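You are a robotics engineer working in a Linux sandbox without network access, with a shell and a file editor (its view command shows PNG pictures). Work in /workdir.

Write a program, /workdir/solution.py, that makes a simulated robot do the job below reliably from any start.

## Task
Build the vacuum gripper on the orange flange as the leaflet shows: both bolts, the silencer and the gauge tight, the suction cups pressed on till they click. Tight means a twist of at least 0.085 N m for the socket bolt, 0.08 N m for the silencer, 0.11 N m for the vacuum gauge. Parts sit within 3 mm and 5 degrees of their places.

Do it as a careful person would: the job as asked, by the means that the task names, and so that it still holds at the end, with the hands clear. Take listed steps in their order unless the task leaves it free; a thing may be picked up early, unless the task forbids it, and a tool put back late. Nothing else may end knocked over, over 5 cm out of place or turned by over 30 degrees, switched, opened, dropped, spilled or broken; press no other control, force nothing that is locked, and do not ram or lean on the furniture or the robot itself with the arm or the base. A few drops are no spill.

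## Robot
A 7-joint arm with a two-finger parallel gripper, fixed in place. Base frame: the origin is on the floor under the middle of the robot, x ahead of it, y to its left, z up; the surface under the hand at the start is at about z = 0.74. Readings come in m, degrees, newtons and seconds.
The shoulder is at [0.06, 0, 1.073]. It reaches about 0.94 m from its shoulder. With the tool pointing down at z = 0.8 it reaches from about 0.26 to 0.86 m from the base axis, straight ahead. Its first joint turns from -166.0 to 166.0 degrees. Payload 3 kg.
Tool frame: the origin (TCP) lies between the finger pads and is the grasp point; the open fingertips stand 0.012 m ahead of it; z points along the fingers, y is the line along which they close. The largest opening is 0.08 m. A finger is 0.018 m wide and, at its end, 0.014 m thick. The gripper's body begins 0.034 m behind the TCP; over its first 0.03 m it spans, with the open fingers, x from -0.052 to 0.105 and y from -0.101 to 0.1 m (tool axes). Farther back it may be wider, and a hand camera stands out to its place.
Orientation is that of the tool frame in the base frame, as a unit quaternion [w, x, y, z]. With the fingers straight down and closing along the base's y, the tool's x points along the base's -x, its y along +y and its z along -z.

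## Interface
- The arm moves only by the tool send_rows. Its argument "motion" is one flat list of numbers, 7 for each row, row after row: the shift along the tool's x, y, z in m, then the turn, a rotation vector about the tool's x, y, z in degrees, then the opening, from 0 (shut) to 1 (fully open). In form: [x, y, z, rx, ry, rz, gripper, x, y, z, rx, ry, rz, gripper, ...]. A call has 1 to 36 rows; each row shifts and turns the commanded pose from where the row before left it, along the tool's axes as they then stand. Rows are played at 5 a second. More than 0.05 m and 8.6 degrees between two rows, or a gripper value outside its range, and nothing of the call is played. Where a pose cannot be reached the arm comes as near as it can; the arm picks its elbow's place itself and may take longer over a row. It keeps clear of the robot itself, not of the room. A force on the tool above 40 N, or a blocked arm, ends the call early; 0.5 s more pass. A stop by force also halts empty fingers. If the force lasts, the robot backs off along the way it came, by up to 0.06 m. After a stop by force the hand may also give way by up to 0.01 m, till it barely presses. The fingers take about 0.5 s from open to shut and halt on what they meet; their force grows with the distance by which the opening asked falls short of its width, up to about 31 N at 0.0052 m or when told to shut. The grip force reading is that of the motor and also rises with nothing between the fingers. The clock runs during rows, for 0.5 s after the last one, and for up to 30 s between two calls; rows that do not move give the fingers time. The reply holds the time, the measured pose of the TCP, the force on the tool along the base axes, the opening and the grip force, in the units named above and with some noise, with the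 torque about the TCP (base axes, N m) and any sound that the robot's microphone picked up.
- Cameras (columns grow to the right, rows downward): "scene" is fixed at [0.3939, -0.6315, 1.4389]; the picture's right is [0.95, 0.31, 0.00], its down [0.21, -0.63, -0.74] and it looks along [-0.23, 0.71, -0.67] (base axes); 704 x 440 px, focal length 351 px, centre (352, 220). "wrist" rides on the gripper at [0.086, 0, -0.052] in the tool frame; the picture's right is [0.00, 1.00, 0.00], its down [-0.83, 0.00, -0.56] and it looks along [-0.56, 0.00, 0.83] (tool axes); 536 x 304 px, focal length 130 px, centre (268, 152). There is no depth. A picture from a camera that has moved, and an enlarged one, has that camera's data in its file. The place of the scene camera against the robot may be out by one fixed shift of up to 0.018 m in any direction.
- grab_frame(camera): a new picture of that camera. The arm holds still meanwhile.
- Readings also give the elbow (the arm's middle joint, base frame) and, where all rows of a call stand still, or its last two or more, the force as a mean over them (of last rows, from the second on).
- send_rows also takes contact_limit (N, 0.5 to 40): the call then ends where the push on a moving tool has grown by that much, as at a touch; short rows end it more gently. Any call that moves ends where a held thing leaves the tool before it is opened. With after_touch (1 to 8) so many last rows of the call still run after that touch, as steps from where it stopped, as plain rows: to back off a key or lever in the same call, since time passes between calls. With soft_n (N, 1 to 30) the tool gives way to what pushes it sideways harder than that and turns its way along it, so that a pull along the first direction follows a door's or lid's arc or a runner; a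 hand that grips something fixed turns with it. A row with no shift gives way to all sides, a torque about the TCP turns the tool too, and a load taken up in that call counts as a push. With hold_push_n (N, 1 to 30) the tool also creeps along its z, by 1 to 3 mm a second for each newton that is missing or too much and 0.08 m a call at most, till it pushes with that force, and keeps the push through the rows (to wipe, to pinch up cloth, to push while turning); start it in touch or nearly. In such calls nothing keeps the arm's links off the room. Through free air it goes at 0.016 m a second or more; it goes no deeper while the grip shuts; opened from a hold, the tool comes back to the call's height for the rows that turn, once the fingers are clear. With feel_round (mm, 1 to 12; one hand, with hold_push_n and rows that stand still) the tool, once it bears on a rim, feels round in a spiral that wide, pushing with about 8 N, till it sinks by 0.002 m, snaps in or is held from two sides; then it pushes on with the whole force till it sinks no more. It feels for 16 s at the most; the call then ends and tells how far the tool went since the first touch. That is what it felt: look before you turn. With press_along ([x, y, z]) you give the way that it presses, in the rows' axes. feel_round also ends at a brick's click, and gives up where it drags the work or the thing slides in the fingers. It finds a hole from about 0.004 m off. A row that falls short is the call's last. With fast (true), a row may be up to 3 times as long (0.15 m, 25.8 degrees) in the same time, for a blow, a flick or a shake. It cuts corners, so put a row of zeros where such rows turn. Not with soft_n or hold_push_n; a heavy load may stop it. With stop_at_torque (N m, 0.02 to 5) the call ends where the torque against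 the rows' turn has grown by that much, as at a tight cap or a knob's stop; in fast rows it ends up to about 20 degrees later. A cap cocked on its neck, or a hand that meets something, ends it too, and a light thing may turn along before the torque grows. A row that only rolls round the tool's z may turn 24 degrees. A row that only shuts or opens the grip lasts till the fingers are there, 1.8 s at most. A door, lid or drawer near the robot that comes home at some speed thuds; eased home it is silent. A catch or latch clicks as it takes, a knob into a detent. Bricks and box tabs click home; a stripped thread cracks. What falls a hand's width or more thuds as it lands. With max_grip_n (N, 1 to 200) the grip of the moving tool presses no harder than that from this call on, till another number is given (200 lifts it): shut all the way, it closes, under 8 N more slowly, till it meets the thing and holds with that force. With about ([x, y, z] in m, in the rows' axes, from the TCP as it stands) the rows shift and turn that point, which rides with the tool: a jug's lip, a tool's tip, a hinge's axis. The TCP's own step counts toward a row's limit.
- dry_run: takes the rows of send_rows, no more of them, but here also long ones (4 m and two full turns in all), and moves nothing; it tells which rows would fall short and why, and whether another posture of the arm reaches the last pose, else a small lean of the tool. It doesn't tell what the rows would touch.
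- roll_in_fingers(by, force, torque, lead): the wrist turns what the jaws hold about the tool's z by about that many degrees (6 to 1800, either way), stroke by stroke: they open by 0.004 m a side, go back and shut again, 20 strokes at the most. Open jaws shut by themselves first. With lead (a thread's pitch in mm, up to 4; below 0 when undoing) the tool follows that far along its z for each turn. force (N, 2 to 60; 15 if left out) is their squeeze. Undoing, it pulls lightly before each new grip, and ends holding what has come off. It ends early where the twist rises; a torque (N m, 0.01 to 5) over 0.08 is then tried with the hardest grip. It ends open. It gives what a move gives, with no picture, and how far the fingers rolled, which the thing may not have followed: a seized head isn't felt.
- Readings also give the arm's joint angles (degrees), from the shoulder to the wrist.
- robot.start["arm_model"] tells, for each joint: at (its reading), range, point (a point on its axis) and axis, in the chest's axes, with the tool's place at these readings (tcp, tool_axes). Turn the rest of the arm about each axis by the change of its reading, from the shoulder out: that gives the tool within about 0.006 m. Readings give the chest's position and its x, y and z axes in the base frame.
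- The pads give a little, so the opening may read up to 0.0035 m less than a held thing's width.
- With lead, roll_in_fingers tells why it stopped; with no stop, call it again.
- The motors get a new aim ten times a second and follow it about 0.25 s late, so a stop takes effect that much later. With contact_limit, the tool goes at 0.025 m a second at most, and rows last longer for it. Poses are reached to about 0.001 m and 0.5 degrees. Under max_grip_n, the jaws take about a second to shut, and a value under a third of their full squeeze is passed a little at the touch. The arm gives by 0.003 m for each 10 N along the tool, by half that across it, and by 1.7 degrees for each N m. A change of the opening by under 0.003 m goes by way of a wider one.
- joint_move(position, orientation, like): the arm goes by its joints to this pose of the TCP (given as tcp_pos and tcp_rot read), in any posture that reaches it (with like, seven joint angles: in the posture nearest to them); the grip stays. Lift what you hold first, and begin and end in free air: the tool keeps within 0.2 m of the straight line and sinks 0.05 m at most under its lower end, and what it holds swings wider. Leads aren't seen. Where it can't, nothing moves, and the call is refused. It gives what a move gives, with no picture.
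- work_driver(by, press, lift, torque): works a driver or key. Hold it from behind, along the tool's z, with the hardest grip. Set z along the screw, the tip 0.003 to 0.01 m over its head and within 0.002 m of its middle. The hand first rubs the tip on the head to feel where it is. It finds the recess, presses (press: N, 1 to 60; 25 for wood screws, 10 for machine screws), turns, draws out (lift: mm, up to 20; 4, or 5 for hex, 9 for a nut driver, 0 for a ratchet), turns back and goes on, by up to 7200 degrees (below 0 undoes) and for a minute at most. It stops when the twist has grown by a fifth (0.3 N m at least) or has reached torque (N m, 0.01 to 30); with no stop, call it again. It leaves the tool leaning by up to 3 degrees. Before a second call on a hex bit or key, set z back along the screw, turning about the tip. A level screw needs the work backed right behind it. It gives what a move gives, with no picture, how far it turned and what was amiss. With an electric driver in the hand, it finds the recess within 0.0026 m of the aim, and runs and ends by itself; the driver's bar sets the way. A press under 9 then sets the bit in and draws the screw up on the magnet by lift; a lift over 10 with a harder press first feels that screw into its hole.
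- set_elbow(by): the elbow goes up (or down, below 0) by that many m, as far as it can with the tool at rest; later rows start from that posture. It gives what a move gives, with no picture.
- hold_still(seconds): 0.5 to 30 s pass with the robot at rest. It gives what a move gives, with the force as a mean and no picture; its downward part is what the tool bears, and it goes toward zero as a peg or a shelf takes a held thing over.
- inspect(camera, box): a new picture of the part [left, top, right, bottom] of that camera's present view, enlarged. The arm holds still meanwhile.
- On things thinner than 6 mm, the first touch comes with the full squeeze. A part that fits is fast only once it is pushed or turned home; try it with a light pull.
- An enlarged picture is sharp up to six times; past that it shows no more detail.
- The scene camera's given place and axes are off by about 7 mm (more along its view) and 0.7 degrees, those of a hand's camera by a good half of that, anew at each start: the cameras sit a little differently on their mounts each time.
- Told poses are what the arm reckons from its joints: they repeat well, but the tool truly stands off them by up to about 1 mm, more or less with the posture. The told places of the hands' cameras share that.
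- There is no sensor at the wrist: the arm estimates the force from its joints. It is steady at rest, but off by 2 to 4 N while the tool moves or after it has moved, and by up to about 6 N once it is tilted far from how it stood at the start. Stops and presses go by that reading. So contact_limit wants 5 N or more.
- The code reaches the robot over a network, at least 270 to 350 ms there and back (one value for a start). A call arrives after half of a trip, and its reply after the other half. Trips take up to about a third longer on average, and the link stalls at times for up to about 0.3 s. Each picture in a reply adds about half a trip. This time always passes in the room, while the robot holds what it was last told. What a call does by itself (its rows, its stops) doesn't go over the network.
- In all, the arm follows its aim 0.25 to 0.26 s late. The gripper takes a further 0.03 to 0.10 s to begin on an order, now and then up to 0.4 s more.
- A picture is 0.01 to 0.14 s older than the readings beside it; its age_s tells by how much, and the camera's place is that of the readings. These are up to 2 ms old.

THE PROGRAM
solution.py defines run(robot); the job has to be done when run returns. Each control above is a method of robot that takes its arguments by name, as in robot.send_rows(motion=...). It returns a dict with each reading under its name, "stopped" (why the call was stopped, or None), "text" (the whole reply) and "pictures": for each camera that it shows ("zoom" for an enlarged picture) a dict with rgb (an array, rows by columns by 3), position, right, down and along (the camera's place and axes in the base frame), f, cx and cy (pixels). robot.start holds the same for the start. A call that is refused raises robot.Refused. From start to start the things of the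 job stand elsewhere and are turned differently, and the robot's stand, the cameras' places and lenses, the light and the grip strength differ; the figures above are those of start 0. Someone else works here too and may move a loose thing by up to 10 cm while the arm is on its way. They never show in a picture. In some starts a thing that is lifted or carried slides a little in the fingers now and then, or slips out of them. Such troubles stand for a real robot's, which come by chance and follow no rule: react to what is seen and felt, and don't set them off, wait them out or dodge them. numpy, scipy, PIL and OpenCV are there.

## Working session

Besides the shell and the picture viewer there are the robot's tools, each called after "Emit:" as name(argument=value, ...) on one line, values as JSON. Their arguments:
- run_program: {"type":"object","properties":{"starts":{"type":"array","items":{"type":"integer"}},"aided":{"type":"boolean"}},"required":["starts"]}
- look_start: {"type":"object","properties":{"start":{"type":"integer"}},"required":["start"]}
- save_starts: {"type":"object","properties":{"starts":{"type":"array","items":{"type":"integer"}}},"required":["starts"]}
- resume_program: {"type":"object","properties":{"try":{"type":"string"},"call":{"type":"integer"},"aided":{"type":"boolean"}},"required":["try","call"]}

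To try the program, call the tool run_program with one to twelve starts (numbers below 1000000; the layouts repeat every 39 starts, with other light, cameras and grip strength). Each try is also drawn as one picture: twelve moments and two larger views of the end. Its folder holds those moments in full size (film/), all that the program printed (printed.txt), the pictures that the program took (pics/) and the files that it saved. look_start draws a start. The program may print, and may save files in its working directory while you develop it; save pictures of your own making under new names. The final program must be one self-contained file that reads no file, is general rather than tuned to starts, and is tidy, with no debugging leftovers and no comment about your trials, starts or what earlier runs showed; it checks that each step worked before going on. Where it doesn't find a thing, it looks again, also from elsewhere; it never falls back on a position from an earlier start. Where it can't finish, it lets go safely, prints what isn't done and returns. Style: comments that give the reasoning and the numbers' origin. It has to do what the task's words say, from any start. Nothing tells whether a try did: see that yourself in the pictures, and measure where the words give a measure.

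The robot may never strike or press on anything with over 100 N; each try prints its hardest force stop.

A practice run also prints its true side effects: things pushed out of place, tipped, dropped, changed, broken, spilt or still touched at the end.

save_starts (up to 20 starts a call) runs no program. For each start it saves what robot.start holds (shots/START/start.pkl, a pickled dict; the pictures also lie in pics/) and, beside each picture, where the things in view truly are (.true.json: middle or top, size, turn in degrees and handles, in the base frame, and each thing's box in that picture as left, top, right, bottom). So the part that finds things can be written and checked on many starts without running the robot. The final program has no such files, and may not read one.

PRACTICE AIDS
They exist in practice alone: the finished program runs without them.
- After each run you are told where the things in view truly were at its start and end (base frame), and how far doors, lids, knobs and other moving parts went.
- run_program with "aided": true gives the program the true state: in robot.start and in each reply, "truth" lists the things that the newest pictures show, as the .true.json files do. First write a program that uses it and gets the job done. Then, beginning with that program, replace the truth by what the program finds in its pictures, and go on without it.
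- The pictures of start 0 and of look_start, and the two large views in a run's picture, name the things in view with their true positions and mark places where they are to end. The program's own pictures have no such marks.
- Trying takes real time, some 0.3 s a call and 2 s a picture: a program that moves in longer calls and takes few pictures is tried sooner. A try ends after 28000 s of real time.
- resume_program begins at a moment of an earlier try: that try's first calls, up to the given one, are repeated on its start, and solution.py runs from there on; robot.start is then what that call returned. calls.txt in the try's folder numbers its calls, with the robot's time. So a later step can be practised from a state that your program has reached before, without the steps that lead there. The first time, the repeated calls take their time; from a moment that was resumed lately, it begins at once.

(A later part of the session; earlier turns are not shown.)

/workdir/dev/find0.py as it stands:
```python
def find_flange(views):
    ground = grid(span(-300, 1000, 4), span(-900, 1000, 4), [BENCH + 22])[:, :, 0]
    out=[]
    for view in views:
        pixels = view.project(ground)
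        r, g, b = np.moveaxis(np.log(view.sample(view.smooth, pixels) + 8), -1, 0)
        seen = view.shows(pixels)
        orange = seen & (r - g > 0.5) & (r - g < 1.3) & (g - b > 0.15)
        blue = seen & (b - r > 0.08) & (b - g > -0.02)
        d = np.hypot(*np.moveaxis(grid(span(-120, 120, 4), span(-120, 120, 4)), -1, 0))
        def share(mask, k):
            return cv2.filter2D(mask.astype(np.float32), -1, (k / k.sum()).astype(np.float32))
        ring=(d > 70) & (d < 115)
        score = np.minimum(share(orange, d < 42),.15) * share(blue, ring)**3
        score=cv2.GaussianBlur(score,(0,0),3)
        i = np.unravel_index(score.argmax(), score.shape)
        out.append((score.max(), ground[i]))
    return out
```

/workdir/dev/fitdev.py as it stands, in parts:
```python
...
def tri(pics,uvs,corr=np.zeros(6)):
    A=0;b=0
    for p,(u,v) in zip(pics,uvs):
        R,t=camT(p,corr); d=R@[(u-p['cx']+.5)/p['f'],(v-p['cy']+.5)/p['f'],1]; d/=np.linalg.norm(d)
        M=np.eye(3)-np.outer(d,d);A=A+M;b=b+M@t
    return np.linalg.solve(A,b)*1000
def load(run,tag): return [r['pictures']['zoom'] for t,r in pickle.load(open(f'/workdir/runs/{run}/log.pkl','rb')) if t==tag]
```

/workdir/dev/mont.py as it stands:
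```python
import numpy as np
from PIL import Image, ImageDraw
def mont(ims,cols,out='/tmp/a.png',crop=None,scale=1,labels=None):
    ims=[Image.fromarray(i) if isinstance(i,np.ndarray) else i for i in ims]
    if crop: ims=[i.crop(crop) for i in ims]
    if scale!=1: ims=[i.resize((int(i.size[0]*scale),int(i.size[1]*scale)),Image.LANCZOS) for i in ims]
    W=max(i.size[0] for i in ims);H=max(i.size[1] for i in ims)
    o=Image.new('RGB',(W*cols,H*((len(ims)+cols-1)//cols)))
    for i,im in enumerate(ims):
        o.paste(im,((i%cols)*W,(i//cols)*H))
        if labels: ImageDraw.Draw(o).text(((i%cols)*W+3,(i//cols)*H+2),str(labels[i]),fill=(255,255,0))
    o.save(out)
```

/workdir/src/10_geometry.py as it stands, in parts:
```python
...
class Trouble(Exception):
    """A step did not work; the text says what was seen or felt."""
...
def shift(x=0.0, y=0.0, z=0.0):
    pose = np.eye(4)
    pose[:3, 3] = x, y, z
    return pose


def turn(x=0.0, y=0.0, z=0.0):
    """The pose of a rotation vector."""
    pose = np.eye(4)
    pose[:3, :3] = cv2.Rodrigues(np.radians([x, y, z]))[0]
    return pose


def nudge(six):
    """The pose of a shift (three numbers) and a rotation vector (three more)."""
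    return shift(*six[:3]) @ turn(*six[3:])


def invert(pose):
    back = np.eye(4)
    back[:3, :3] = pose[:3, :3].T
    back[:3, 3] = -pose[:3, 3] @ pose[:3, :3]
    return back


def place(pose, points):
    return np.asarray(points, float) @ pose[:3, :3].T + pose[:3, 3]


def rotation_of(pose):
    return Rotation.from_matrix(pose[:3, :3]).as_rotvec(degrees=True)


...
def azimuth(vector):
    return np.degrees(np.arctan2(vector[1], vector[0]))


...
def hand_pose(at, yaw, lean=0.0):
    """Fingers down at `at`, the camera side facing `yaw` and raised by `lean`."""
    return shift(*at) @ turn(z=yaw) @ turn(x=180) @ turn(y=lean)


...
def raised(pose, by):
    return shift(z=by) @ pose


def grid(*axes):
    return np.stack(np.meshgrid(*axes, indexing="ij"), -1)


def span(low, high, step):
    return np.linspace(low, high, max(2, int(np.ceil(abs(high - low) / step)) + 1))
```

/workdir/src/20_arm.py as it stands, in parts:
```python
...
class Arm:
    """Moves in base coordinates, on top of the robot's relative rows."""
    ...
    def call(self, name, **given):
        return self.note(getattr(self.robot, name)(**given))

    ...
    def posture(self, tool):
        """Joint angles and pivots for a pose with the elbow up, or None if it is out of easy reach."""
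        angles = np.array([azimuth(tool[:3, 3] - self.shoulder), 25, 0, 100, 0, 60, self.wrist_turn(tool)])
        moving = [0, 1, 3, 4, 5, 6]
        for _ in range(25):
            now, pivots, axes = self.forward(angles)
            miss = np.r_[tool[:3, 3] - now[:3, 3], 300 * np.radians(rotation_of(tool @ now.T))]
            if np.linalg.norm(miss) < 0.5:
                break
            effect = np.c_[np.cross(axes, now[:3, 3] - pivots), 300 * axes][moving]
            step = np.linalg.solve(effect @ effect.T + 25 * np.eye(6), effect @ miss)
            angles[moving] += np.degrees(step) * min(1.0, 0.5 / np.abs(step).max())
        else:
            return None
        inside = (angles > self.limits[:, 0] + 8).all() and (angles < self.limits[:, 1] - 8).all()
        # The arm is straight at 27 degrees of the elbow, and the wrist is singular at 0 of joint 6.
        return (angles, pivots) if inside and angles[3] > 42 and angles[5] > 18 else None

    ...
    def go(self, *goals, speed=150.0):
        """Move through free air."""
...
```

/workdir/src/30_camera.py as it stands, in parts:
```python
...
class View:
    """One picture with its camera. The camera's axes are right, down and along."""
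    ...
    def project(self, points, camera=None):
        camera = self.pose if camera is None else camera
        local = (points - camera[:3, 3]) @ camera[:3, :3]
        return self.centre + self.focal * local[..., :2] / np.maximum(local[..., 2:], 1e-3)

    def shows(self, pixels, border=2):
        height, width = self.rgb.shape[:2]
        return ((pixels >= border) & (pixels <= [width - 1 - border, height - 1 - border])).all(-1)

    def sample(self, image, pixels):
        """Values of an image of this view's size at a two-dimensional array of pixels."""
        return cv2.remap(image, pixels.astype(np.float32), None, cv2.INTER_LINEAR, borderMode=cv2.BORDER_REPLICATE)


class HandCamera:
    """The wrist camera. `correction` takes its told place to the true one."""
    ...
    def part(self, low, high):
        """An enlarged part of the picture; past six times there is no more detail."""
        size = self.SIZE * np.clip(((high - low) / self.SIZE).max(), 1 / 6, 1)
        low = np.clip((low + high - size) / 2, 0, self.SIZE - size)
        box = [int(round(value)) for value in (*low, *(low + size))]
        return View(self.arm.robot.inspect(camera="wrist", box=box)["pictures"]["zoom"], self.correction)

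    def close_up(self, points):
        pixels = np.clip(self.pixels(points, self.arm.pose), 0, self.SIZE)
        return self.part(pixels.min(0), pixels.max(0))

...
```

```bash
cd /workdir; sed -i 's/rotation_of(tool @ now.T)/rotation_of(tool @ invert(now))/' src/20_arm.py
cat > src/40_shapes.py <<'EOF'
# ---------------------------------------------------------------- shapes of the things

class Shape:
    """A thing as turned bodies and slabs, with the edges that show in pictures.

    turned: (x, y, [(radius, z), ...]) with z rising; their outlines are edges too.
    slabs:  (low corner, high corner).
    rings:  (x, y, z, radius) circles, and lines: (from, to), that show as edges.
    """

    def __init__(self, turned=(), slabs=(), rings=(), lines=(), outlined=True):
        self.cones = [(x, y, *a, *b) for x, y, profile in turned for a, b in zip(profile, profile[1:]) if b[1] > a[1]]
        self.slabs = [np.array(slab, float) for slab in slabs]
        self.rings, self.lines, self.outlined = list(rings), list(lines), outlined

    def edges(self, eye):
        """Points on the edges, and the edges' directions there, as seen from `eye`."""
        points, along = [], []
        for x, y, z, radius in self.rings:
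            angle = np.linspace(0, 2 * np.pi, int(np.clip(5 * radius, 20, 72)), endpoint=False)
            cos, sin = np.cos(angle), np.sin(angle)
            points.append(np.c_[x + radius * cos, y + radius * sin, z + 0 * cos])
            along.append(np.c_[-sin, cos, 0 * cos])
        lines = list(self.lines)
        for x, y, r0, z0, r1, z1 in self.cones if self.outlined else ():
            # A line of sight grazes a cone where the cone's radius at eye level is its tangent's foot.
            grazing = (r0 + (r1 - r0) * (eye[2] - z0) / (z1 - z0)) / max(np.hypot(eye[0] - x, eye[1] - y), 1e-6)
            if z1 - z0 > 2.5 and abs(grazing) < 1:
                for angle in np.arctan2(eye[1] - y, eye[0] - x) + np.arccos(grazing) * np.array([1, -1]):
                    cos, sin = np.cos(angle), np.sin(angle)
                    lines.append(((x + r0 * cos, y + r0 * sin, z0), (x + r1 * cos, y + r1 * sin, z1)))
        for start, end in np.array(lines, float):
            length = np.linalg.norm(end - start)
            count = int(np.clip(length / 1.5, 2, 30))
            points.append(start + np.outer((np.arange(count) + 0.5) / count, end - start))
            along.append(np.tile((end - start) / length, (count, 1)))
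        return np.concatenate(points), np.concatenate(along)

    def contains(self, points, grown=-0.15):
        inside = np.zeros(points.shape[:-1], bool)
        height = points[..., 2]
        for x, y, r0, z0, r1, z1 in self.cones:
            level = (height > z0 - grown) & (height < z1 + grown)
            near = points[level]
            radius = np.interp(near[:, 2], (z0, z1), (r0, r1)) + grown
            inside[level] |= (near[:, 0] - x) ** 2 + (near[:, 1] - y) ** 2 < radius ** 2
        for low, high in self.slabs:
            inside |= ((points > low - grown) & (points < high + grown)).all(-1)
        return inside

    def skin(self, step=3.0):
        """Points all over the surface."""
        points = []
        for x, y, r0, z0, r1, z1 in self.cones:
            hoops = [(np.interp(z, (z0, z1), (r0, r1)), z) for z in span(z0, z1, step)]
            hoops += [(r, z) for edge, z in ((r0, z0), (r1, z1)) for r in span(0, edge, step)[:-1]]
            for radius, z in hoops:
                angle = span(0, 2 * np.pi, step / max(radius, 0.1))[1:]
                points.append(np.c_[x + radius * np.cos(angle), y + radius * np.sin(angle), z + 0 * angle])
        for low, high in self.slabs:
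            block = grid(*(span(a, b, step) for a, b in zip(low, high))).reshape(-1, 3)
            points.append(block[((block == low) | (block == high)).any(1)])
        return np.concatenate(points)


def rod(radius, low, high, x=0.0, y=0.0):
    return x, y, [(radius, low), (radius, high)]


def border(half_x, half_y, z, corner):
    """The four straight edges of a rectangle with rounded corners."""
    return [edge for side in (1, -1) for edge in (
        ((corner - half_x, side * half_y, z), (half_x - corner, side * half_y, z)),
        ((side * half_x, corner - half_y, z), (side * half_x, half_y - corner, z)))]


# All sizes were measured in close-up pictures. Bolts and dowels lie on a circle of 19 mm;
# the thick dowel is on the +y side, and so disc and plate go on in one way only.
BOLT_PLACES = ((19.0, 0.0), (-19.0, 0.0))
STEM_PLACES = tuple(itertools.product((70.0, -70.0), (28.0, -28.0)))
PORT_PLACE = (45.0, 0.0)
FLANGE_TOP = BENCH + 50.0

# The flange's frame lies in its top face.
FLANGE = Shape(
    turned=[rod(32, -42, -19), rod(29, -19, 0), rod(8, 0, 4), rod(4, 0, 24, y=19), rod(2.5, 0, 24, y=-19)],
    slabs=[((-55, -45, -50), (55, 45, -42))],
    rings=[(0, 0, 0, 29)] + [(x, y, 0, 3) for x, y in BOLT_PLACES]
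    + [(x, y, -40.3, 5) for x in (45, -45) for y in (35, -35)],
    outlined=False)
FLANGE_FACE = Shape(turned=[rod(32, -42, -19), rod(29, -19, 0)], rings=[(0, 0, 0, 29), (0, 0, -19, 32), (0, 0, -42, 32)])
DOWELS = Shape(turned=[rod(4, 0, 23, y=19), rod(2.5, 0, 23, y=-19)], rings=[(0, 19, 23, 4), (0, -19, 23, 2.5)])

DISC = Shape(
    turned=[rod(28.4, 0, 14)],
    rings=[(0, 0, 14, 28.4), (0, 0, 0, 28.4), (0, 0, 14, 8.5), (0, 19, 14, 4.4), (0, -19, 14, 2.9)]
    + [(x, y, 14, 3.45) for x, y in BOLT_PLACES])
PLATE = Shape(
    turned=[rod(10, 6, 25.5), rod(7.45, 6, 36.6, *PORT_PLACE), rod(6, 6, 21, x=-45)]
    + [(x, y, [(5, 6), (5, 38.6), (3.3, 38.6), (3.3, 45.5)]) for x, y in STEM_PLACES],
    slabs=[((-84, -41, 0), (84, 41, 6))],
    rings=[(0, 19, 6, 4.3), (0, -19, 6, 2.75), (0, 0, 25.1, 6.2), (*PORT_PLACE, 36.1, 4.6), (*PORT_PLACE, 36.6, 7.45)]
    + [(x, y, 6, 3.35) for x, y in BOLT_PLACES] + [(x, y, 45.2, 3.3) for x, y in STEM_PLACES],
    lines=border(84, 41, 6, 12))
BOLT = Shape(turned=[(0, 0, [(2.95, 0.5), (2.95, 26), (4.9, 26), (4.9, 31.7)])],
             rings=[(0, 0, 31.7, 4.9), (0, 0, 26, 4.9), (0, 0, 0.5, 2.9)])
CARTRIDGE = Shape(turned=[(0, 0, [(5.85, 1), (5.95, 34.5), (4.5, 36)])],
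                  rings=[(0, 0, 36, 2.2), (0, 0, 34.5, 5.95), (0, 0, 1, 5.85)])
SILENCER = Shape(turned=[(0, 0, [(13, 0), (13, 25.7), (11.8, 27)])], rings=[(0, 0, 25.7, 13), (0, 0, 0, 13)])
GAUGE = Shape(turned=[(0, 0, [(4.1, 0), (4.1, 15), (14.6, 15), (14.6, 25.5), (13.5, 27)])],
              rings=[(0, 0, 27, 12.5), (0, 0, 25.5, 14.6), (0, 0, 15.2, 14.6), (0, 0, 0, 4.1)])
CUP = Shape(turned=[(0, 0, [(6.7, 0), (6.7, 11), (13.1, 15.6), (8.5, 19.5), (15, 25.8)])],
            rings=[(0, 0, 25.8, 15), (0, 0, 15.6, 13.1), (0, 0, 0, 6.7)])


def finger_slabs(opening):
    """The fingers in the tool's frame: a 14 mm tip, and a shank that bends outward by 12 mm."""
    slabs = []
    for side in (1, -1):
        for half_x, inner, outer, z0, z1 in ((9, 0, 14, -7, 12), (10, 3, 20, -15, -7), (10.5, 8, 26, -34, -15)):
            y0, y1 = sorted((side * (opening / 2 + inner), side * (opening / 2 + outer)))
            slabs.append(((-half_x, y0, z0), (half_x, y1, z1)))
    return slabs


# The rest of the hand, from side views: body, the box on its back, camera, the camera's stalk, wrist.
HAND_SLABS = [((-21, -101, -60), (21, 101, -34)), ((-28, -103, -135), (28, 103, -60)),
              ((-54, -19, -85), (-28, 19, -47)), ((74, -19, -88), (111, 19, -51)),
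              ((28, -8, -104), (74, 8, -68)), ((-45, -45, -200), (45, 45, -112))]


def hand_shape(opening):
    return Shape(slabs=finger_slabs(opening) + HAND_SLABS[:1])


EOF
cat > src/50_fit.py <<'EOF'
# ---------------------------------------------------------------- fitting shapes to pictures

RAY_STEPS = np.r_[np.arange(1, 10, 1.0), np.arange(10, 130, 2.0)]


def in_sight(points, eye, bodies):
    """Which points none of the (shape, pose) bodies hides from `eye`."""
    rays = eye - points
    rays /= np.linalg.norm(rays, axis=1, keepdims=True)
    path = points[:, None] + rays[:, None] * RAY_STEPS[:, None]
    hidden = np.zeros(len(points), bool)
    for shape, pose in bodies:
        hidden |= shape.contains(place(invert(pose), path)).any(1)
    return ~hidden


class Outline:
    """The edges of a shape that one picture should show, and where it does show them."""

    def __init__(self, shape, pose, view, others=()):
        self.view = view
        eye = view.pose[:3, 3]
        points, along = shape.edges(place(invert(pose), eye))
        world = place(pose, points)
        keep = in_sight(world, eye, [(shape, pose), *others, *getattr(view, "screens", ())])
        keep &= view.shows(view.project(world))
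        self.points, self.along = points[keep], along[keep]
        self.scale = view.focal / np.linalg.norm(pose[:3, 3] - eye)  # pixels per mm

    def drawn(self, pose):
        """Pixels of the edge points and the edges' normals there."""
        pixels = self.view.project(place(pose, self.points))
        tangent = self.view.project(place(pose, self.points + 0.1 * self.along)) - pixels
        tangent /= np.linalg.norm(tangent, axis=1, keepdims=True) + 1e-9
        return pixels, tangent[:, ::-1] * [-1, 1]

    def scores(self, poses, blur):
        """For each pose, how well edges of the right direction lie under the outline (0 to 1)."""
        if not len(self.points):
            return np.zeros(len(poses))
        image = cv2.GaussianBlur(self.view.smooth, (0, 0), max(0.3, blur * self.scale))
        dx, dy = (cv2.Sobel(image, cv2.CV_32F, *order) * (1 + blur * self.scale) / 8 for order in ((1, 0), (0, 1)))
        field = np.dstack([(dx * dx - dy * dy).sum(2), 2 * (dx * dy).sum(2)])  # the gradient, its angle doubled
        poses = np.array(poses)
        world = self.points @ poses[:, :3, :3].transpose(0, 2, 1) + poses[:, None, :3, 3]
        pixels = self.view.project(world)
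        tx, ty = np.moveaxis(self.view.project(world + 0.1 * self.along @ poses[:, :3, :3].transpose(0, 2, 1)) - pixels, -1, 0)
        seen = self.view.sample(field, pixels)
        across = (seen[..., 0] * (ty * ty - tx * tx) - seen[..., 1] * 2 * tx * ty) / (tx * tx + ty * ty + 1e-12)
        strength = np.sqrt(np.maximum(across, 0)) * self.view.shows(pixels)
        return (strength / (strength + 8)).mean(1)

    def match(self, pose, reach):
        """Look across each edge, up to `reach` mm, for the strongest step in colour."""
        pixels, self.normals = self.drawn(pose)
        if not len(pixels):
            self.found, self.weights = pixels, np.zeros(0)
            return
        reach = max(2.0, reach * self.scale)
        offsets = np.arange(-reach - 1, reach + 1.01, 0.5)
        across = pixels[:, None] + self.normals[:, None] * offsets[:, None]
        sideways = self.normals[:, None, ::-1] * [1, -1]
        profile = sum(self.view.sample(self.view.smooth, across + side * sideways) for side in (-1, 0, 1)) / 3
        slope = np.linalg.norm(profile[:, 2:] - profile[:, :-2], axis=2)
        before, middle, after, offsets = slope[:, :-2], slope[:, 1:-1], slope[:, 2:], offsets[2:-2]
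        merit = middle * (middle >= before) * (middle > after) * np.exp(-(offsets / reach) ** 2)
        best = np.arange(len(pixels)), merit.argmax(1)
        bend = np.minimum(before[best] - 2 * middle[best] + after[best], -1e-6)
        offset = offsets[best[1]] + 0.25 * (before[best] - after[best]) / bend
        self.found = pixels + self.normals * offset[:, None]
        # Steps under 4 grey levels a pixel are grain; from 25 on they count in full.
        self.weights = np.minimum(1, middle[best] / 25) * (middle[best] > 4) * (merit[best] > 0)

    def misses(self, pose, camera=None):
        return ((self.view.project(place(pose, self.points), camera) - self.found) * self.normals).sum(1)

    def borne_out(self, pose):
        """Which edge points have a picture edge within 0.3 mm (or a pixel)."""
        return (self.weights > 0) & (np.abs(self.misses(pose)) < max(1.0, 0.3 * self.scale))


def solve_robustly(misses, weights, spread, start, slack):
    """Gauss-Newton with Cauchy weights; `spread` is how far each value is expected from zero."""
    values, free = start.copy(), np.flatnonzero(spread)
    for _ in range(4):
        now = misses(values)
        effect = np.stack([(misses(values + 0.01 * np.eye(len(values))[i]) - now) / 0.01 for i in free], 1)
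        # Neighbouring edge points err alike, so each counts as if it were 2 pixels uncertain.
        weight = weights / (1 + (now / slack) ** 2) / 2.0 ** 2
        prior = np.diag(1 / spread[free] ** 2)
        values[free] -= np.linalg.solve(effect.T * weight @ effect + prior,
                                        effect.T * weight @ now + prior @ values[free])
    return values


class Fit:
    """A shape's pose fitted to pictures. `support` is the share of its edges that they bear out."""

    def __init__(self, shape, pose, views, spread, others=(), reaches=(1.5, 0.8, 0.5, 0.4), about=np.eye(4)):
        spread, values = np.array(spread, float), np.zeros(6)
        pivot, back = pose @ about, invert(about)
        for round_, reach in enumerate(reaches):
            if round_ in (0, 2):
                self.outlines = [Outline(shape, pose, view, others) for view in views]
            for outline in self.outlines:
                outline.match(pose, reach)
            values = solve_robustly(
                lambda six: np.concatenate([outline.misses(pivot @ nudge(six) @ back) for outline in self.outlines]),
                np.concatenate([outline.weights for outline in self.outlines]), spread, values, max(0.6, 1.5 * reach))
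            pose = pivot @ nudge(values) @ back
        good = np.concatenate([outline.borne_out(pose) for outline in self.outlines])
        self.pose, self.change = pose, values
        self.support = good.sum() / max(len(good), 20)


def best_of(shape, poses, views, others=(), blur=0.4):
    """The pose, of many that are alike, under which the pictures show the most of a shape."""
    middle = poses[len(poses) // 2]
    scores = sum(Outline(shape, middle, view, others).scores(poses, blur) for view in views)
    return poses[int(np.argmax(scores))]


def shifted(pose, reach, step):
    """A pose moved about on the bench."""
    return [shift(x, y) @ pose for x in span(-reach, reach, step) for y in span(-reach, reach, step)]


def spun(pose, reach, step):
    return [pose @ turn(z=angle) for angle in span(-reach, reach, step)]


def search(shape, pose, views, reach, others=()):
    """Slide a shape over the bench, coarsely and then finely, to where it shows best."""
    step = max(0.7, reach / 20)
    pose = best_of(shape, shifted(pose, reach, step), views, others, blur=step / 2)
    return best_of(shape, shifted(pose, 1.5 * step, step / 2), views, others, blur=step / 4)


EOF
cat > dev/dbg.py <<'EOF'
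import pickle, time as _time
from PIL import Image as _Image
DBG=[]
def dump(name,obj): pickle.dump(obj,open(name+'.pkl','wb'))
def overlay(fit,name=None):
    ims=[]
    for o in fit.outlines:
        im=cv2.resize(o.view.rgb,None,fx=2,fy=2,interpolation=cv2.INTER_CUBIC)
        for a,g in zip(o.drawn(fit.pose)[0],o.borne_out(fit.pose)):
            cv2.circle(im,(int(round((a[0]*2+.5)*16)),int(round((a[1]*2+.5)*16))),16,(255,255,0) if g else (255,0,255),-1,cv2.LINE_AA,4)
        ims.append(im)
    if name: _Image.fromarray(np.hstack(ims)).save(name+'.jpg',quality=88)
    return ims
EOF
cat > dev/e4.py <<'EOF'
def run(robot):
    arm=Arm(robot); cam=HandCamera(arm); D={'truth':robot.start.get('truth')}
    s,F=find_flange([View(robot.start['pictures']['wrist'])])[0]
    az=azimuth(F-arm.shoulder)
    out=np.array([np.cos(np.radians(az)),np.sin(np.radians(az)),0])
    F[2]=FLANGE_TOP
    arm.go(hand_pose(F-20*out+[0,0,200],az+180),speed=200)
    v=cam.close_up(F+grid([-90,90],[-90,90],[-40,0]).reshape(-1,3)); D['first']=v
    pose=search(FLANGE_FACE,shift(*F),[v],55)
    pose=best_of(FLANGE,spun(pose@turn(z=az-90),90,1.5),[v],blur=.8)
    f=Fit(FLANGE,pose,[v],[3,3,5,0,0,3]); pose=f.pose; print('first',pose[:3,3].round(1),round(azimuth(pose[:,0]),1),f.support)
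    pose=shift(z=FLANGE_TOP-pose[2,3])@pose
    D['cal']=[];D['flange']=pose
    for psi,back,up in ((0,0,95),(90,0,95),(-90,0,95),(-180,0,95),(-90,70,95),(0,70,110),(0,-30,130)):
        yaw=az+180-psi
        arm.go(hand_pose(pose[:3,3]+[0,0,up],yaw)@shift(x=-back),speed=200)
        v=cam.close_up(place(pose,grid([-52,52],[-42,42],[-42,0]).reshape(-1,3))); v.tcp=arm.pose; D['cal'].append(v)
    D['rest']=[]
    D['survey']=[]
    fy=azimuth(pose[:,0])
    for x in (-170,40,250):
        P=place(pose,(x,-45,230)); d=P-arm.shoulder; d[2]=0; n=np.linalg.norm(d)
        if n>740: P-=d/n*(n-740)
        T=hand_pose(P,fy-90)
        if arm.posture(T) is None: print('no posture',x); continue
        arm.go(T,speed=200)
        for lo in ((88,0),(258,0),(88,96),(258,96)):
            lo=np.array(lo,float); D['survey'].append(cam.part(lo,lo+[190,107]))
    for k,v in list(D.items()):
        if k in('cal','survey'): D[k]=[{a:b for a,b in x.__dict__.items() if a!='smooth'} for x in v]
    D['first']={a:b for a,b in D['first'].__dict__.items() if a!='smooth'}
    dump('data',D)
EOF
cat > build.sh <<'EOF'
#!/bin/bash
cd /workdir; cat src/*.py "$@" > solution.py; python3 -m py_compile solution.py
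EOF
chmod +x build.sh; ./build.sh dev/dbg.py dev/find0.py dev/e4.py
```

```text
(no output)
```

Emit:
run_program(starts=[4,6], aided=true)

```text
start 4: the program ran to its end; ended at 43 s after 32 calls; force stops 0; side effects: none; picture: runs/008_start4/film.png
truly, at the start (base frame, m): adapter disc middle [0.455, 0.428, 0.747], turned 157.0 degrees; gripper plate middle [0.285, 0.752, 0.764], turned 119.0 degrees; ejector cartridge middle [0.462, 0.599, 0.758], turned 83.0 degrees; socket bolt middle [0.664, 0.436, 0.756], turned -27.0 degrees; silencer middle [0.591, 0.506, 0.753], turned 27.0 degrees; vacuum gauge middle [0.386, 0.625, 0.753], turned 18.0 degrees; suction cup middle [0.55, 0.608, 0.753], turned -124.0 degrees; suction cup middle [0.813, 0.327, 0.753], turned -172.0 degrees; suction cup middle [0.617, 0.561, 0.753], turned 128.0 degrees; suction cup middle [0.555, 0.266, 0.753], turned 91.0 degrees
truly, at the end (base frame, m): adapter disc middle [0.455, 0.428, 0.747], turned 157.0 degrees; gripper plate middle [0.285, 0.752, 0.764], turned 119.0 degrees; ejector cartridge middle [0.462, 0.599, 0.758], turned 83.0 degrees; socket bolt middle [0.664, 0.436, 0.756], turned -27.0 degrees; socket bolt middle [0.615, 0.462, 0.756], turned -168.0 degrees; silencer middle [0.591, 0.506, 0.753], turned 27.0 degrees; vacuum gauge middle [0.386, 0.625, 0.753], turned 18.0 degrees; suction cup middle [0.55, 0.608, 0.753], turned -124.0 degrees; suction cup middle [0.813, 0.327, 0.753], turned -172.0 degrees; suction cup middle [0.617, 0.561, 0.753], turned 128.0 degrees; suction cup middle [0.555, 0.266, 0.753], turned 91.0 degrees; hex key middle [0.758, 0.483, 0.793], turned -28.0 degrees; peg board middle [0.612, 0.35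, 0.747], turned -45.0 degrees; drilled block middle [0.714, 0.506, 0.751], turned -28.0 degrees; leaflet middle [0.762, 0.694, 0.873], turned -43.0 degrees
first [514.6 534.1 784.2] -45.5 1.0

start 6: the program ran to its end; ended at 40 s after 31 calls; force stops 0; side effects: none; picture: runs/008_start6/film.png
truly, at the start (base frame, m): adapter disc middle [0.568, 0.145, 0.747], turned 28.0 degrees; gripper plate middle [0.689, 0.176, 0.764], turned -76.0 degrees; ejector cartridge middle [0.668, -0.108, 0.758], turned 64.0 degrees; silencer middle [0.571, -0.192, 0.753], turned -150.0 degrees; vacuum gauge middle [0.583, 0.019, 0.753], turned -7.0 degrees; suction cup middle [0.649, -0.023, 0.753], turned 9.0 degrees; suction cup middle [0.851, -0.122, 0.753], turned 0.0 degrees; suction cup middle [0.663, -0.392, 0.753], turned -84.0 degrees; suction cup middle [0.711, -0.417, 0.753], turned -84.0 degrees; peg board middle [0.655, -0.242, 0.747], turned -94.0 degrees
truly, at the end (base frame, m): adapter disc middle [0.568, 0.145, 0.747], turned 28.0 degrees; gripper plate middle [0.689, 0.176, 0.764], turned -76.0 degrees; ejector cartridge middle [0.668, -0.108, 0.758], turned 64.0 degrees; socket bolt middle [0.834, 0.005, 0.756], turned 130.0 degrees; socket bolt middle [0.863, -0.009, 0.756], turned 7.0 degrees; silencer middle [0.571, -0.192, 0.753], turned -150.0 degrees; vacuum gauge middle [0.583, 0.019, 0.753], turned -7.0 degrees; suction cup middle [0.649, -0.023, 0.753], turned 9.0 degrees; suction cup middle [0.851, -0.122, 0.753], turned 0.0 degrees; suction cup middle [0.663, -0.392, 0.753], turned -84.0 degrees; suction cup middle [0.711, -0.417, 0.753], turned -84.0 degrees; hex key middle [0.78, -0.309, 0.793], turned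 -85.0 degrees; peg board middle [0.655, -0.242, 0.747], turned -94.0 degrees; drilled block middle [0.775, -0.259, 0.751], turned -85.0 degrees; leaflet middle [1.019, -0.088, 0.873], turned -100.0 degrees
first [735.3 -33.5 789.3] -90.2 0.9760765550239234
```

```bash
cd /workdir; cat > dev/off.py <<'EOF'
import pickle,glob,sys,time
sys.path.insert(0,'/workdir/dev')
from mont import mont
exec(''.join(open(f).read() for f in sorted(glob.glob('/workdir/src/*.py')))+open('/workdir/dev/dbg.py').read())
np.set_printoptions(suppress=True,linewidth=200,precision=2)
def mk(d,corr=None):
    v=View.__new__(View); v.__dict__.update(d); v.smooth=cv2.GaussianBlur(v.rgb.astype(np.float32),(0,0),.7)
    if corr is not None: v.pose=v.told@corr
    return v
EOF
cat >> src/50_fit.py <<'EOF'
def calibrate(views, flange):
    """The hand camera's correction and the flange's pose, from pictures of the flange all round.

    Turning the wrist over a fixed thing shows where the camera sits against the hand's axis.
    Its height cannot be told from the flange's, so the flange is held at its known height.
    """
    outlines = []
    for view in views:
        fit = Fit(FLANGE, search(FLANGE, flange, [view], 14), [view], (5, 5, 5, 1, 1, 3), reaches=(2.5, 1.5, 0.8, 0.5))
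        if fit.support > 0.6:
            outlines += fit.outlines
    if len(outlines) < len(views) - 1:
        raise Trouble("the flange does not show well enough to calibrate the hand camera")

    def misses(values):
        return np.concatenate([outline.misses(flange @ nudge(values[6:]), outline.view.told @ nudge(values[:6]))
                               for outline in outlines])

    values = np.zeros(12)
    weights = np.concatenate([outline.weights for outline in outlines])
    for slack in (30, 3, 0.8):
        values = solve_robustly(misses, weights, np.array([5, 5, 5, 1, 1, 1, 20, 20, 0, 0, 0, 5.0]), values, slack)
    return nudge(values[:6]), flange @ nudge(values[6:]), np.median(np.abs(misses(values)))


EOF
cat > /tmp/t.py <<'EOF'
exec(open('/workdir/dev/off.py').read())
for s in (4,6):
    D=pickle.load(open(f'/workdir/runs/008_start{s}/data.pkl','rb'))
    vs=[mk(d) for d in D['cal']]; t=time.time()
    c,F,m=calibrate(vs,D['flange']); print(c[:3,3],rotation_of(c),F[:3,3],azimuth(F[:,0]),m,time.time()-t)
    for v in vs:
        v.pose=v.told@c; f=Fit(FLANGE,F,[v],(2,2,2,0,0,1)); 
        d=[Fit(DOWELS,F@turn(z=a),[v],(.1,.1,.1,0,0,.1),[(FLANGE_FACE,F)]).support for a in (0,180)]
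        print(f.change,round(f.support,2),np.array(d), (invert(v.tcp)@v.told)[:3,3])
    if s==4: mont([d['rgb'] for d in D['survey']],4,scale=.75)
EOF
python3 /tmp/t.py
```

```text
Traceback (most recent call last):
  File "/tmp/t.py", line 5, in <module>
    c,F,m=calibrate(vs,D['flange']); print(c[:3,3],rotation_of(c),F[:3,3],azimuth(F[:,0]),m,time.time()-t)
          ~~~~~~~~~^^^^^^^^^^^^^^^^
  File "<string>", line 569, in calibrate
Trouble: the flange does not show well enough to calibrate the hand camera
```

View /tmp/a.png

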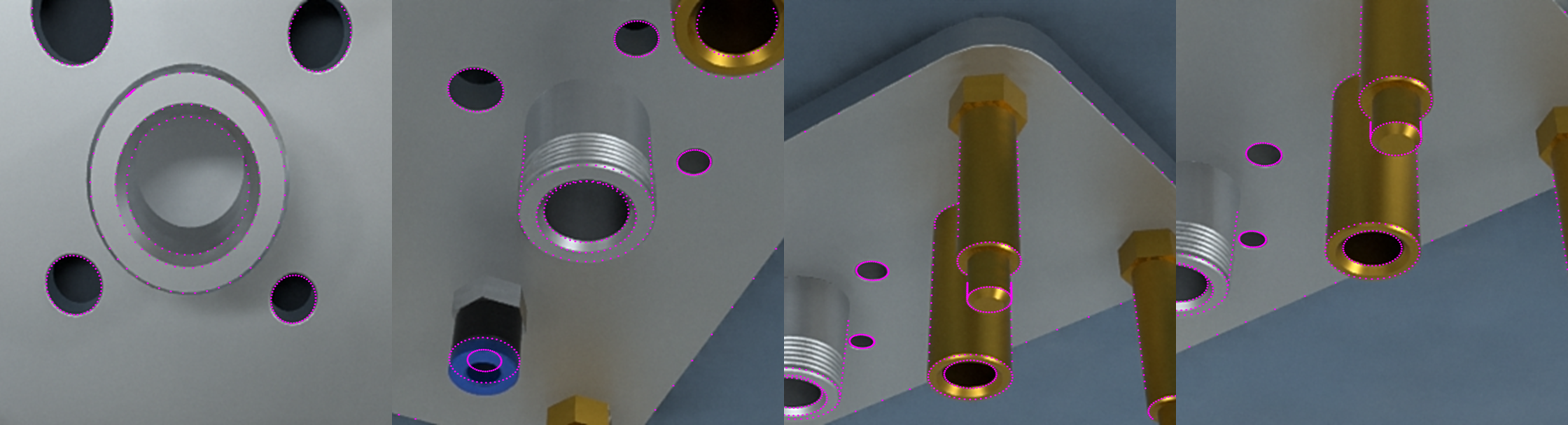

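```bash
cd /workdir; python3 - <<'EOF'
import re
s=open('src/50_fit.py').read()
s=s.replace('''        fit = Fit(FLANGE, search(FLANGE, flange, [view], 14), [view], (5, 5, 5, 1, 1, 3), reaches=(2.5, 1.5, 0.8, 0.5))
''','''        guesses = [search(FLANGE, raised(flange, by), [view], 24) for by in (-7, 0, 7)]
        fit = max((Fit(FLANGE, guess, [view], (5, 5, 5, 1, 1, 3), reaches=(2.5, 1.5, 0.8, 0.5)) for guess in guesses),
                  key=lambda fit: fit.support)
''')
open('src/50_fit.py','w').write(s)
EOF
python3 /tmp/t.py
```

```text
[ -0.86  -1.03 -10.82] [ 0.18  0.56 -0.38] [508.72 530.08 790.  ] -44.988557972982925 0.34044927359400073 2.714817762374878
[-0.09 -0.18  0.09  0.    0.    0.04] 0.92 [0.95 0.22] [ 86.77   0.5  -51.9 ]
[ 0.12 -0.    0.23  0.    0.    0.02] 0.89 [0.96 0.12] [ 86.49  -0.24 -51.94]
[-0.    0.02  0.    0.    0.   -0.  ] 0.91 [0.84 0.12] [ 86.27  -0.09 -52.  ]
[-0.09 -0.1  -0.16  0.    0.   -0.07] 0.84 [0.98 0.28] [ 86.18   0.81 -51.77]
[-0.02  0.12 -0.66  0.    0.   -0.02] 0.87 [0.8  0.37] [ 86.33  -0.14 -52.06]
[-0.12  0.03 -0.58  0.    0.    0.02] 0.86 [0.85 0.43] [ 86.2    0.27 -52.12]
[0.03 0.02 0.09 0.   0.   0.  ] 0.91 [0.95 0.26] [ 86.29   0.12 -51.59]
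[-2.81  0.39 -1.19] [ 0.06  0.23 -0.03] [734.81 -35.14 790.  ] -89.99159552064383 0.2908595820477232 2.427638292312622
[-0.03  0.04  0.12  0.    0.    0.01] 0.96 [0.78 0.21] [ 86.54   0.16 -51.67]
[ 0.13  0.08 -0.06  0.    0.    0.03] 0.91 [0.9  0.22] [ 86.19   0.03 -51.86]
[ 0.17  0.04  0.08  0.    0.   -0.01] 0.89 [0.83 0.28] [ 86.93   0.05 -51.83]
[-0.13 -0.01  0.06  0.    0.   -0.  ] 0.89 [0.98 0.11] [ 86.64   0.77 -52.05]
[-0.07 -0.1  -0.76  0.    0.    0.04] 0.81 [0.8  0.33] [ 86.22  -0.5  -52.1 ]
[ 0.03 -0.09 -0.69  0.    0.    0.02] 0.91 [0.64 0.4 ] [ 86.29  -0.73 -51.87]
[-0.02 -0.05  0.07  0.    0.   -0.02] 0.95 [0.74 0.19] [ 86.31   0.01 -52.05]
```

```bash
cd /workdir; cat > /tmp/t2.py <<'EOF'
exec(open('/workdir/dev/off.py').read())
from scipy.optimize import least_squares
for s in (4,6):
    D=pickle.load(open(f'/workdir/runs/008_start{s}/data.pkl','rb'))
    vs=[mk(d) for d in D['cal']]
    c,F,m=calibrate(vs,D['flange'])
    O=[]
    for v in vs:
        v.pose=v.told@c; O+=Fit(FLANGE,F,[v],(2,2,2,0,0,1)).outlines
    def res(x,use):
        x=x.copy(); x[12:]*=use; r=[]
        for o in O:
            P=o.points.copy(); rad=np.c_[o.along[:,1],-o.along[:,0],0*P[:,0]]
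            scr=P[:,2]<-30; rim=~scr&(np.hypot(P[:,0],P[:,1])>27); hol=~scr&~rim
            P+=rad*(rim*x[12]+hol*x[13]+scr*x[14])[:,None]; P[:,2]+=rim*x[15]+scr*x[16]
            cam=o.view.told@c@nudge(x[:6]); L=place(invert(cam)@F@nudge(x[6:12]*[1,1,0,0,0,1]),P); n=L[:,:2]/L[:,2:]
            n=n*(1+x[17]/100+x[18]/100*(n**2).sum(1,keepdims=True))
            r.append(((o.view.centre+o.view.focal*n-o.found)*o.normals).sum(1)*np.sqrt(o.weights))
        return np.r_[np.concatenate(r),x*1e-2]
    for use in ([0]*7,[1,1,1,0,0,0,0],[1,1,1,1,1,0,0],[1,1,1,1,1,1,0],[1]*7):
        q=least_squares(res,np.zeros(19),args=(np.array(use),),loss='cauchy',f_scale=.7); print(np.median(abs(q.fun)).round(3),q.x[:8],q.x[12:]*use)
mont([d['rgb'] for d in pickle.load(open(f'/workdir/runs/008_start4/data.pkl','rb'))['survey']],4,scale=.75)
EOF
python3 /tmp/t2.py
```

```text
0.315 [-0.01  0.01 -0.01  0.    0.    0.01  0.   -0.  ] [0. 0. 0. 0. 0. 0. 0.]
0.265 [ 0.01  0.06  0.17  0.02 -0.   -0.02 -0.01  0.  ] [-0.1   0.14 -0.12  0.    0.    0.    0.  ]
0.272 [-0.01  0.44  0.39  0.15  0.01 -0.01 -0.02 -0.01] [-0.13  0.14 -0.16 -0.04 -0.61  0.    0.  ]
0.264 [-0.    0.52 -0.42  0.18  0.   -0.01 -0.01 -0.01] [-0.14  0.13 -0.17 -0.06 -0.64  0.51  0.  ]
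0.264 [-0.    0.51 -0.38  0.18  0.   -0.01 -0.01 -0.01] [-0.14  0.13 -0.17 -0.05 -0.64  0.49 -0.02]
0.279 [-0.02 -0.02  0.   -0.    0.    0.    0.    0.  ] [0. 0. 0. 0. 0. 0. 0.]
0.269 [-0.03  0.04  0.16  0.02  0.01  0.01 -0.01 -0.01] [-0.09  0.06 -0.06  0.    0.    0.    0.  ]
0.275 [-0.    0.22  0.35  0.1   0.    0.   -0.02 -0.01] [-0.11  0.07 -0.07 -0.06 -0.39  0.    0.  ]
0.27 [ 0.01  0.28 -0.3   0.11 -0.   -0.   -0.01 -0.02] [-0.11  0.06 -0.09 -0.08 -0.42  0.42  0.  ]
0.274 [ 0.01  0.19  0.02  0.09 -0.   -0.   -0.01 -0.01] [-0.12  0.06 -0.09 -0.07 -0.39  0.29 -0.19]
```

View /tmp/a.png

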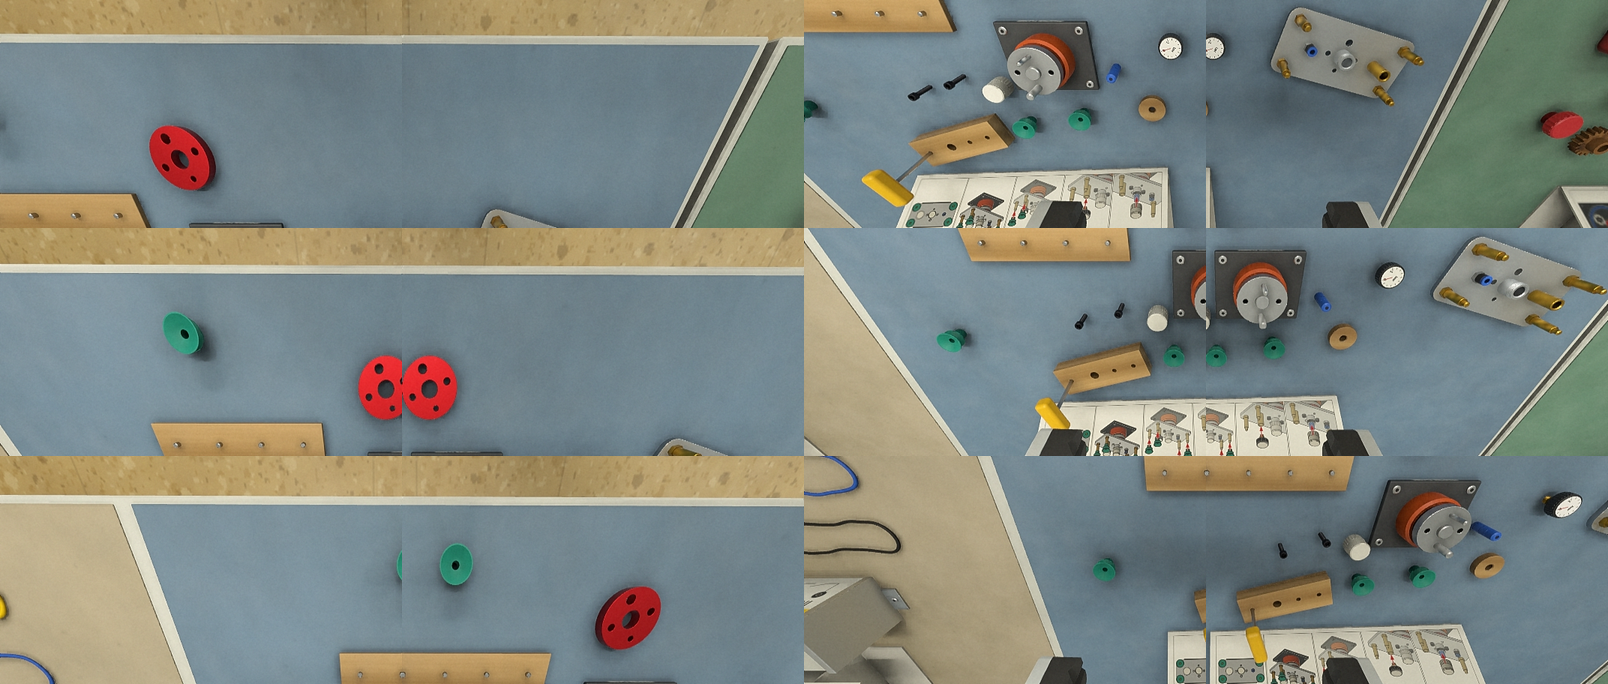

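```bash
cd /workdir; sed -i 's/rings=\[(0, 0, 0, 29)\] + \[(x, y, 0, 3) for/rings=[(0, 0, 0, 28.9)] + [(x, y, 0, 3.1) for/; s/(x, y, -40.3, 5) for/(x, y, -40.7, 4.9) for/' src/40_shapes.py
cd dev; cat > g6.py <<'EOF'
from fitdev import *
C=pickle.load(open('C6.pkl','rb'))
pics=load('006_start2','drilled block')+load('006_start2','hex key')
def bl(P):
    g=type('g',(),P)
    rings=[(g.k,0,22,g.rk),(g.a,0,22,g.ra),(g.b,0,22,g.rb),(g.c,0,22,g.rb)]
    lines=[((-62,b*g.W,21.5),(62,b*g.W,21.5)) for b in (1,-1)]+[((b*g.L,-20,21.5),(b*g.L,20,21.5)) for b in (1,-1)]
    return dict(rings=rings,lines=lines,solids=[(g.k,0,22,2.8,85,2.8)],boxes=[((g.k-9,-28,83),(g.k+9,28,101))]),pose(g.x,g.y,g.z,np.radians(g.yaw))
c=np.array([C['c%d'%i] for i in range(6)])*[1e-3,1e-3,1e-3,np.pi/180,np.pi/180,np.pi/180]
R,t=pose(614,373,740,np.radians(-38))
for uv in ([(114+128,151),(120+128,173),(117+128,163)],[(179+128,141),(174+128,147),(177+128,175)],[(241+128,131),(230+128,120),(230+128,186)],[(41+128,164),(63+128,203),(43+128,149)]):
    print(((tri(pics[:3],uv,c)-t)@R).round(1))
P=dict(x=614,y=373,z=740.5,yaw=-38,k=50,a=8,b=-22,c=-50,rk=3.5,ra=6.4,rb=3.4,W=24,L=68,**C)
P,ims=fit(pics,bl,P,['x','y','z','yaw','a','b','c','k'],ranges=(14,10,6,4))
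P,ims=fit(pics,bl,P,[k for k in P if k not in C],ranges=(4,3,2))
def key(P):
    g=type('g',(),P)
    lines=[((a*g.w,-22,z),(a*g.w,22,z)) for a in (1,-1) for z in (g.z0,g.z1)]+[((-5,a*g.l,z),(5,a*g.l,z)) for a in (1,-1) for z in (g.z0,g.z1)]
    return dict(lines=lines,sides=[(0,0,20,g.r,75,g.r)],boxes=[((-g.w,-g.l,g.z0),(g.w,g.l,g.z1))]),pose(g.x,g.y,745,np.radians(g.yaw),np.radians(g.ta),np.radians(g.tb))
Q=dict(x=654,y=342,yaw=-38,ta=0,tb=0,w=8.3,l=27,z0=80,z1=95,r=2.7,**C)
Q,ims2=fit(pics[3:],key,Q,[k for k in Q if k not in C],ranges=(10,6,4,3))
mont(ims[1:3]+ims2,5,crop=(256,0,816,608),scale=.6)
EOF
python3 g6.py
cat > /tmp/t3.py <<'EOF'
exec(open('/workdir/dev/off.py').read())
import json
# leaflet face corners from start 4 scene picture + truth box
d=pickle.load(open('/workdir/shots/2/start.pkl','rb'))
p=[r for t,r in pickle.load(open('/workdir/runs/006_start2/log.pkl','rb')) if t=='over'][0]['pictures']['wrist']
v=View(p,nudge([1.8,1.2,3.2,-.41,-.17,.16])); L=shift(617,730,740)@turn(z=-46)
def ray(u,vv,z):
    dd=v.pose[:3,:3]@np.r_[(np.array([u,vv])-v.centre)/v.focal,1]; X=v.pose[:3,3]+dd*(z-v.pose[2,3])/dd[2]; return place(invert(L),X)
print(ray(223,164,740),ray(347,164,740))
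for top in (60,80,96):
    print(top,v.project(place(L,[(-210,-96,0),(210,-96,0),(-210,-96+(top+96)*.5,132),(210,-96+(top+96)*.5,132)])))
EOF
python3 /tmp/t3.py
```

```text
[12.  -0.4 22.6]
[-20.2  -0.7  22.9]
[-50.1  -0.9  23. ]
[50.   0.6 22.9]
med res 0.377 x=613.77 y=372.67 z=740.83 yaw=-37.58 a=12.14 b=-19.79 c=-49.71 k=50.11
med res 0.227 x=613.71 y=372.72 z=740.73 yaw=-37.62 k=50.13 a=12.21 b=-19.78 c=-49.75 rk=3.31 ra=6.29 rb=3.15 W=24.05 L=68.19
med res 0.209 x=653.88 y=342.45 yaw=-37.76 ta=0.38 tb=-0.49 w=8.80 l=27.58 z0=82.16 z1=93.05 r=2.84
[216.59 -87.88   0.  ] [-217.4   -92.55    0.  ]
60 [[345.24 163.22]
 [224.48 162.22]
 [357.83 211.7 ]
 [217.03 210.85]]
80 [[345.24 163.22]
 [224.48 162.22]
 [356.49 213.55]
 [217.72 212.72]]
96 [[345.24 163.22]
 [224.48 162.22]
 [355.45 214.99]
 [218.26 214.18]]
```

View /tmp/a.png

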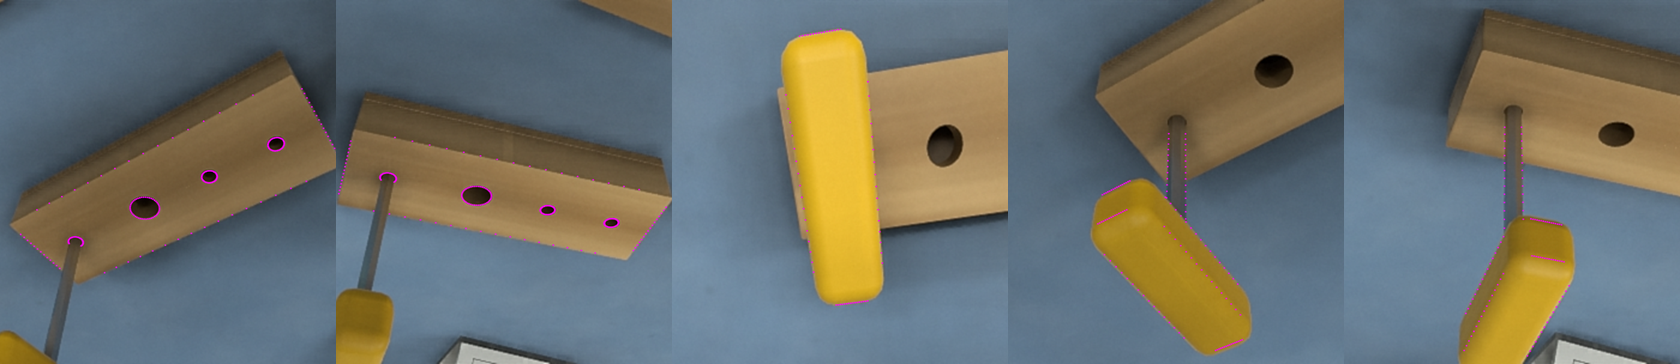

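```bash
cd /workdir
python3 - <<'EOF'
s=open('/workdir/src/30_camera.py').read()
s=s.replace('''    def close_up(self, points):''','''    def mosaic(self):
        """The picture down to the fingers, put together from four parts enlarged 8/3 times."""
        tiles = [[self.arm.robot.inspect(camera="wrist", box=[left, top, left + 201, top + 114])["pictures"]["zoom"]
                  for left in (67, 268)] for top in (0, 114)]
        rgb = np.vstack([np.hstack([tile["rgb"] for tile in row]) for row in tiles])
        return View({**tiles[0][0], "rgb": rgb}, self.correction)

    def close_up(self, points):''')
open('/workdir/src/30_camera.py','w').write(s)
EOF
cat > dev/e5.py <<'EOF'
def run(robot):
    arm=Arm(robot); cam=HandCamera(arm); D={'truth':robot.start.get('truth')}
    s,F=find_flange([View(robot.start['pictures']['wrist'])])[0]
    az=azimuth(F-arm.shoulder)
    out=np.array([np.cos(np.radians(az)),np.sin(np.radians(az)),0])
    F[2]=FLANGE_TOP
    arm.go(hand_pose(F-20*out+[0,0,200],az+180),speed=200)
    v=cam.close_up(F+grid([-90,90],[-90,90],[-40,0]).reshape(-1,3)); D['first']=v
    pose=search(FLANGE_FACE,shift(*F),[v],55)
    pose=best_of(FLANGE,spun(pose@turn(z=az-90),90,1.5),[v],blur=.8)
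    f=Fit(FLANGE,pose,[v],[3,3,5,0,0,3]); pose=f.pose
    pose=shift(z=FLANGE_TOP-pose[2,3])@pose
    D['cal']=[];D['flange0']=pose
    for psi,back,up in ((90,0,95),(0,0,95),(0,70,110),(-90,70,95),(-90,0,95),(-180,0,95)):
        yaw=az+180-psi
        arm.go(hand_pose(pose[:3,3]+[0,0,up],yaw)@shift(x=-back),speed=200)
        v=cam.close_up(place(pose,grid([-55,55],[-45,45],[-42,0]).reshape(-1,3))); D['cal'].append(v)
    cam.correction,pose,m=calibrate(D['cal'],pose); D['flange']=pose
    print('flange',pose[:2,3].round(1),round(azimuth(pose[:,0]),2),round(m,2),cam.correction[:3,3].round(1))
    D['survey']=[]
    fy=azimuth(pose[:,0])
    for x in (-170,40,250):
        P=place(pose,(x,-30,230)); d=P-arm.shoulder; d[2]=0; n=np.linalg.norm(d)
        if n>740: P-=d/n*(n-740)
        T=hand_pose(P,fy-90)
        if arm.posture(T) is None: print('no posture',x); continue
        arm.go(T,speed=200); arm.call('hold_still',seconds=.5)
        D['survey'].append(cam.mosaic())
    for k,v in list(D.items()):
        if k in('cal','survey'): D[k]=[{a:b for a,b in x.__dict__.items() if a!='smooth'} for x in v]
    D['first']={a:b for a,b in D['first'].__dict__.items() if a!='smooth'}
    dump('data',D)
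EOF
./build.sh dev/dbg.py dev/find0.py dev/e5.py
```

```text
(no output)
```

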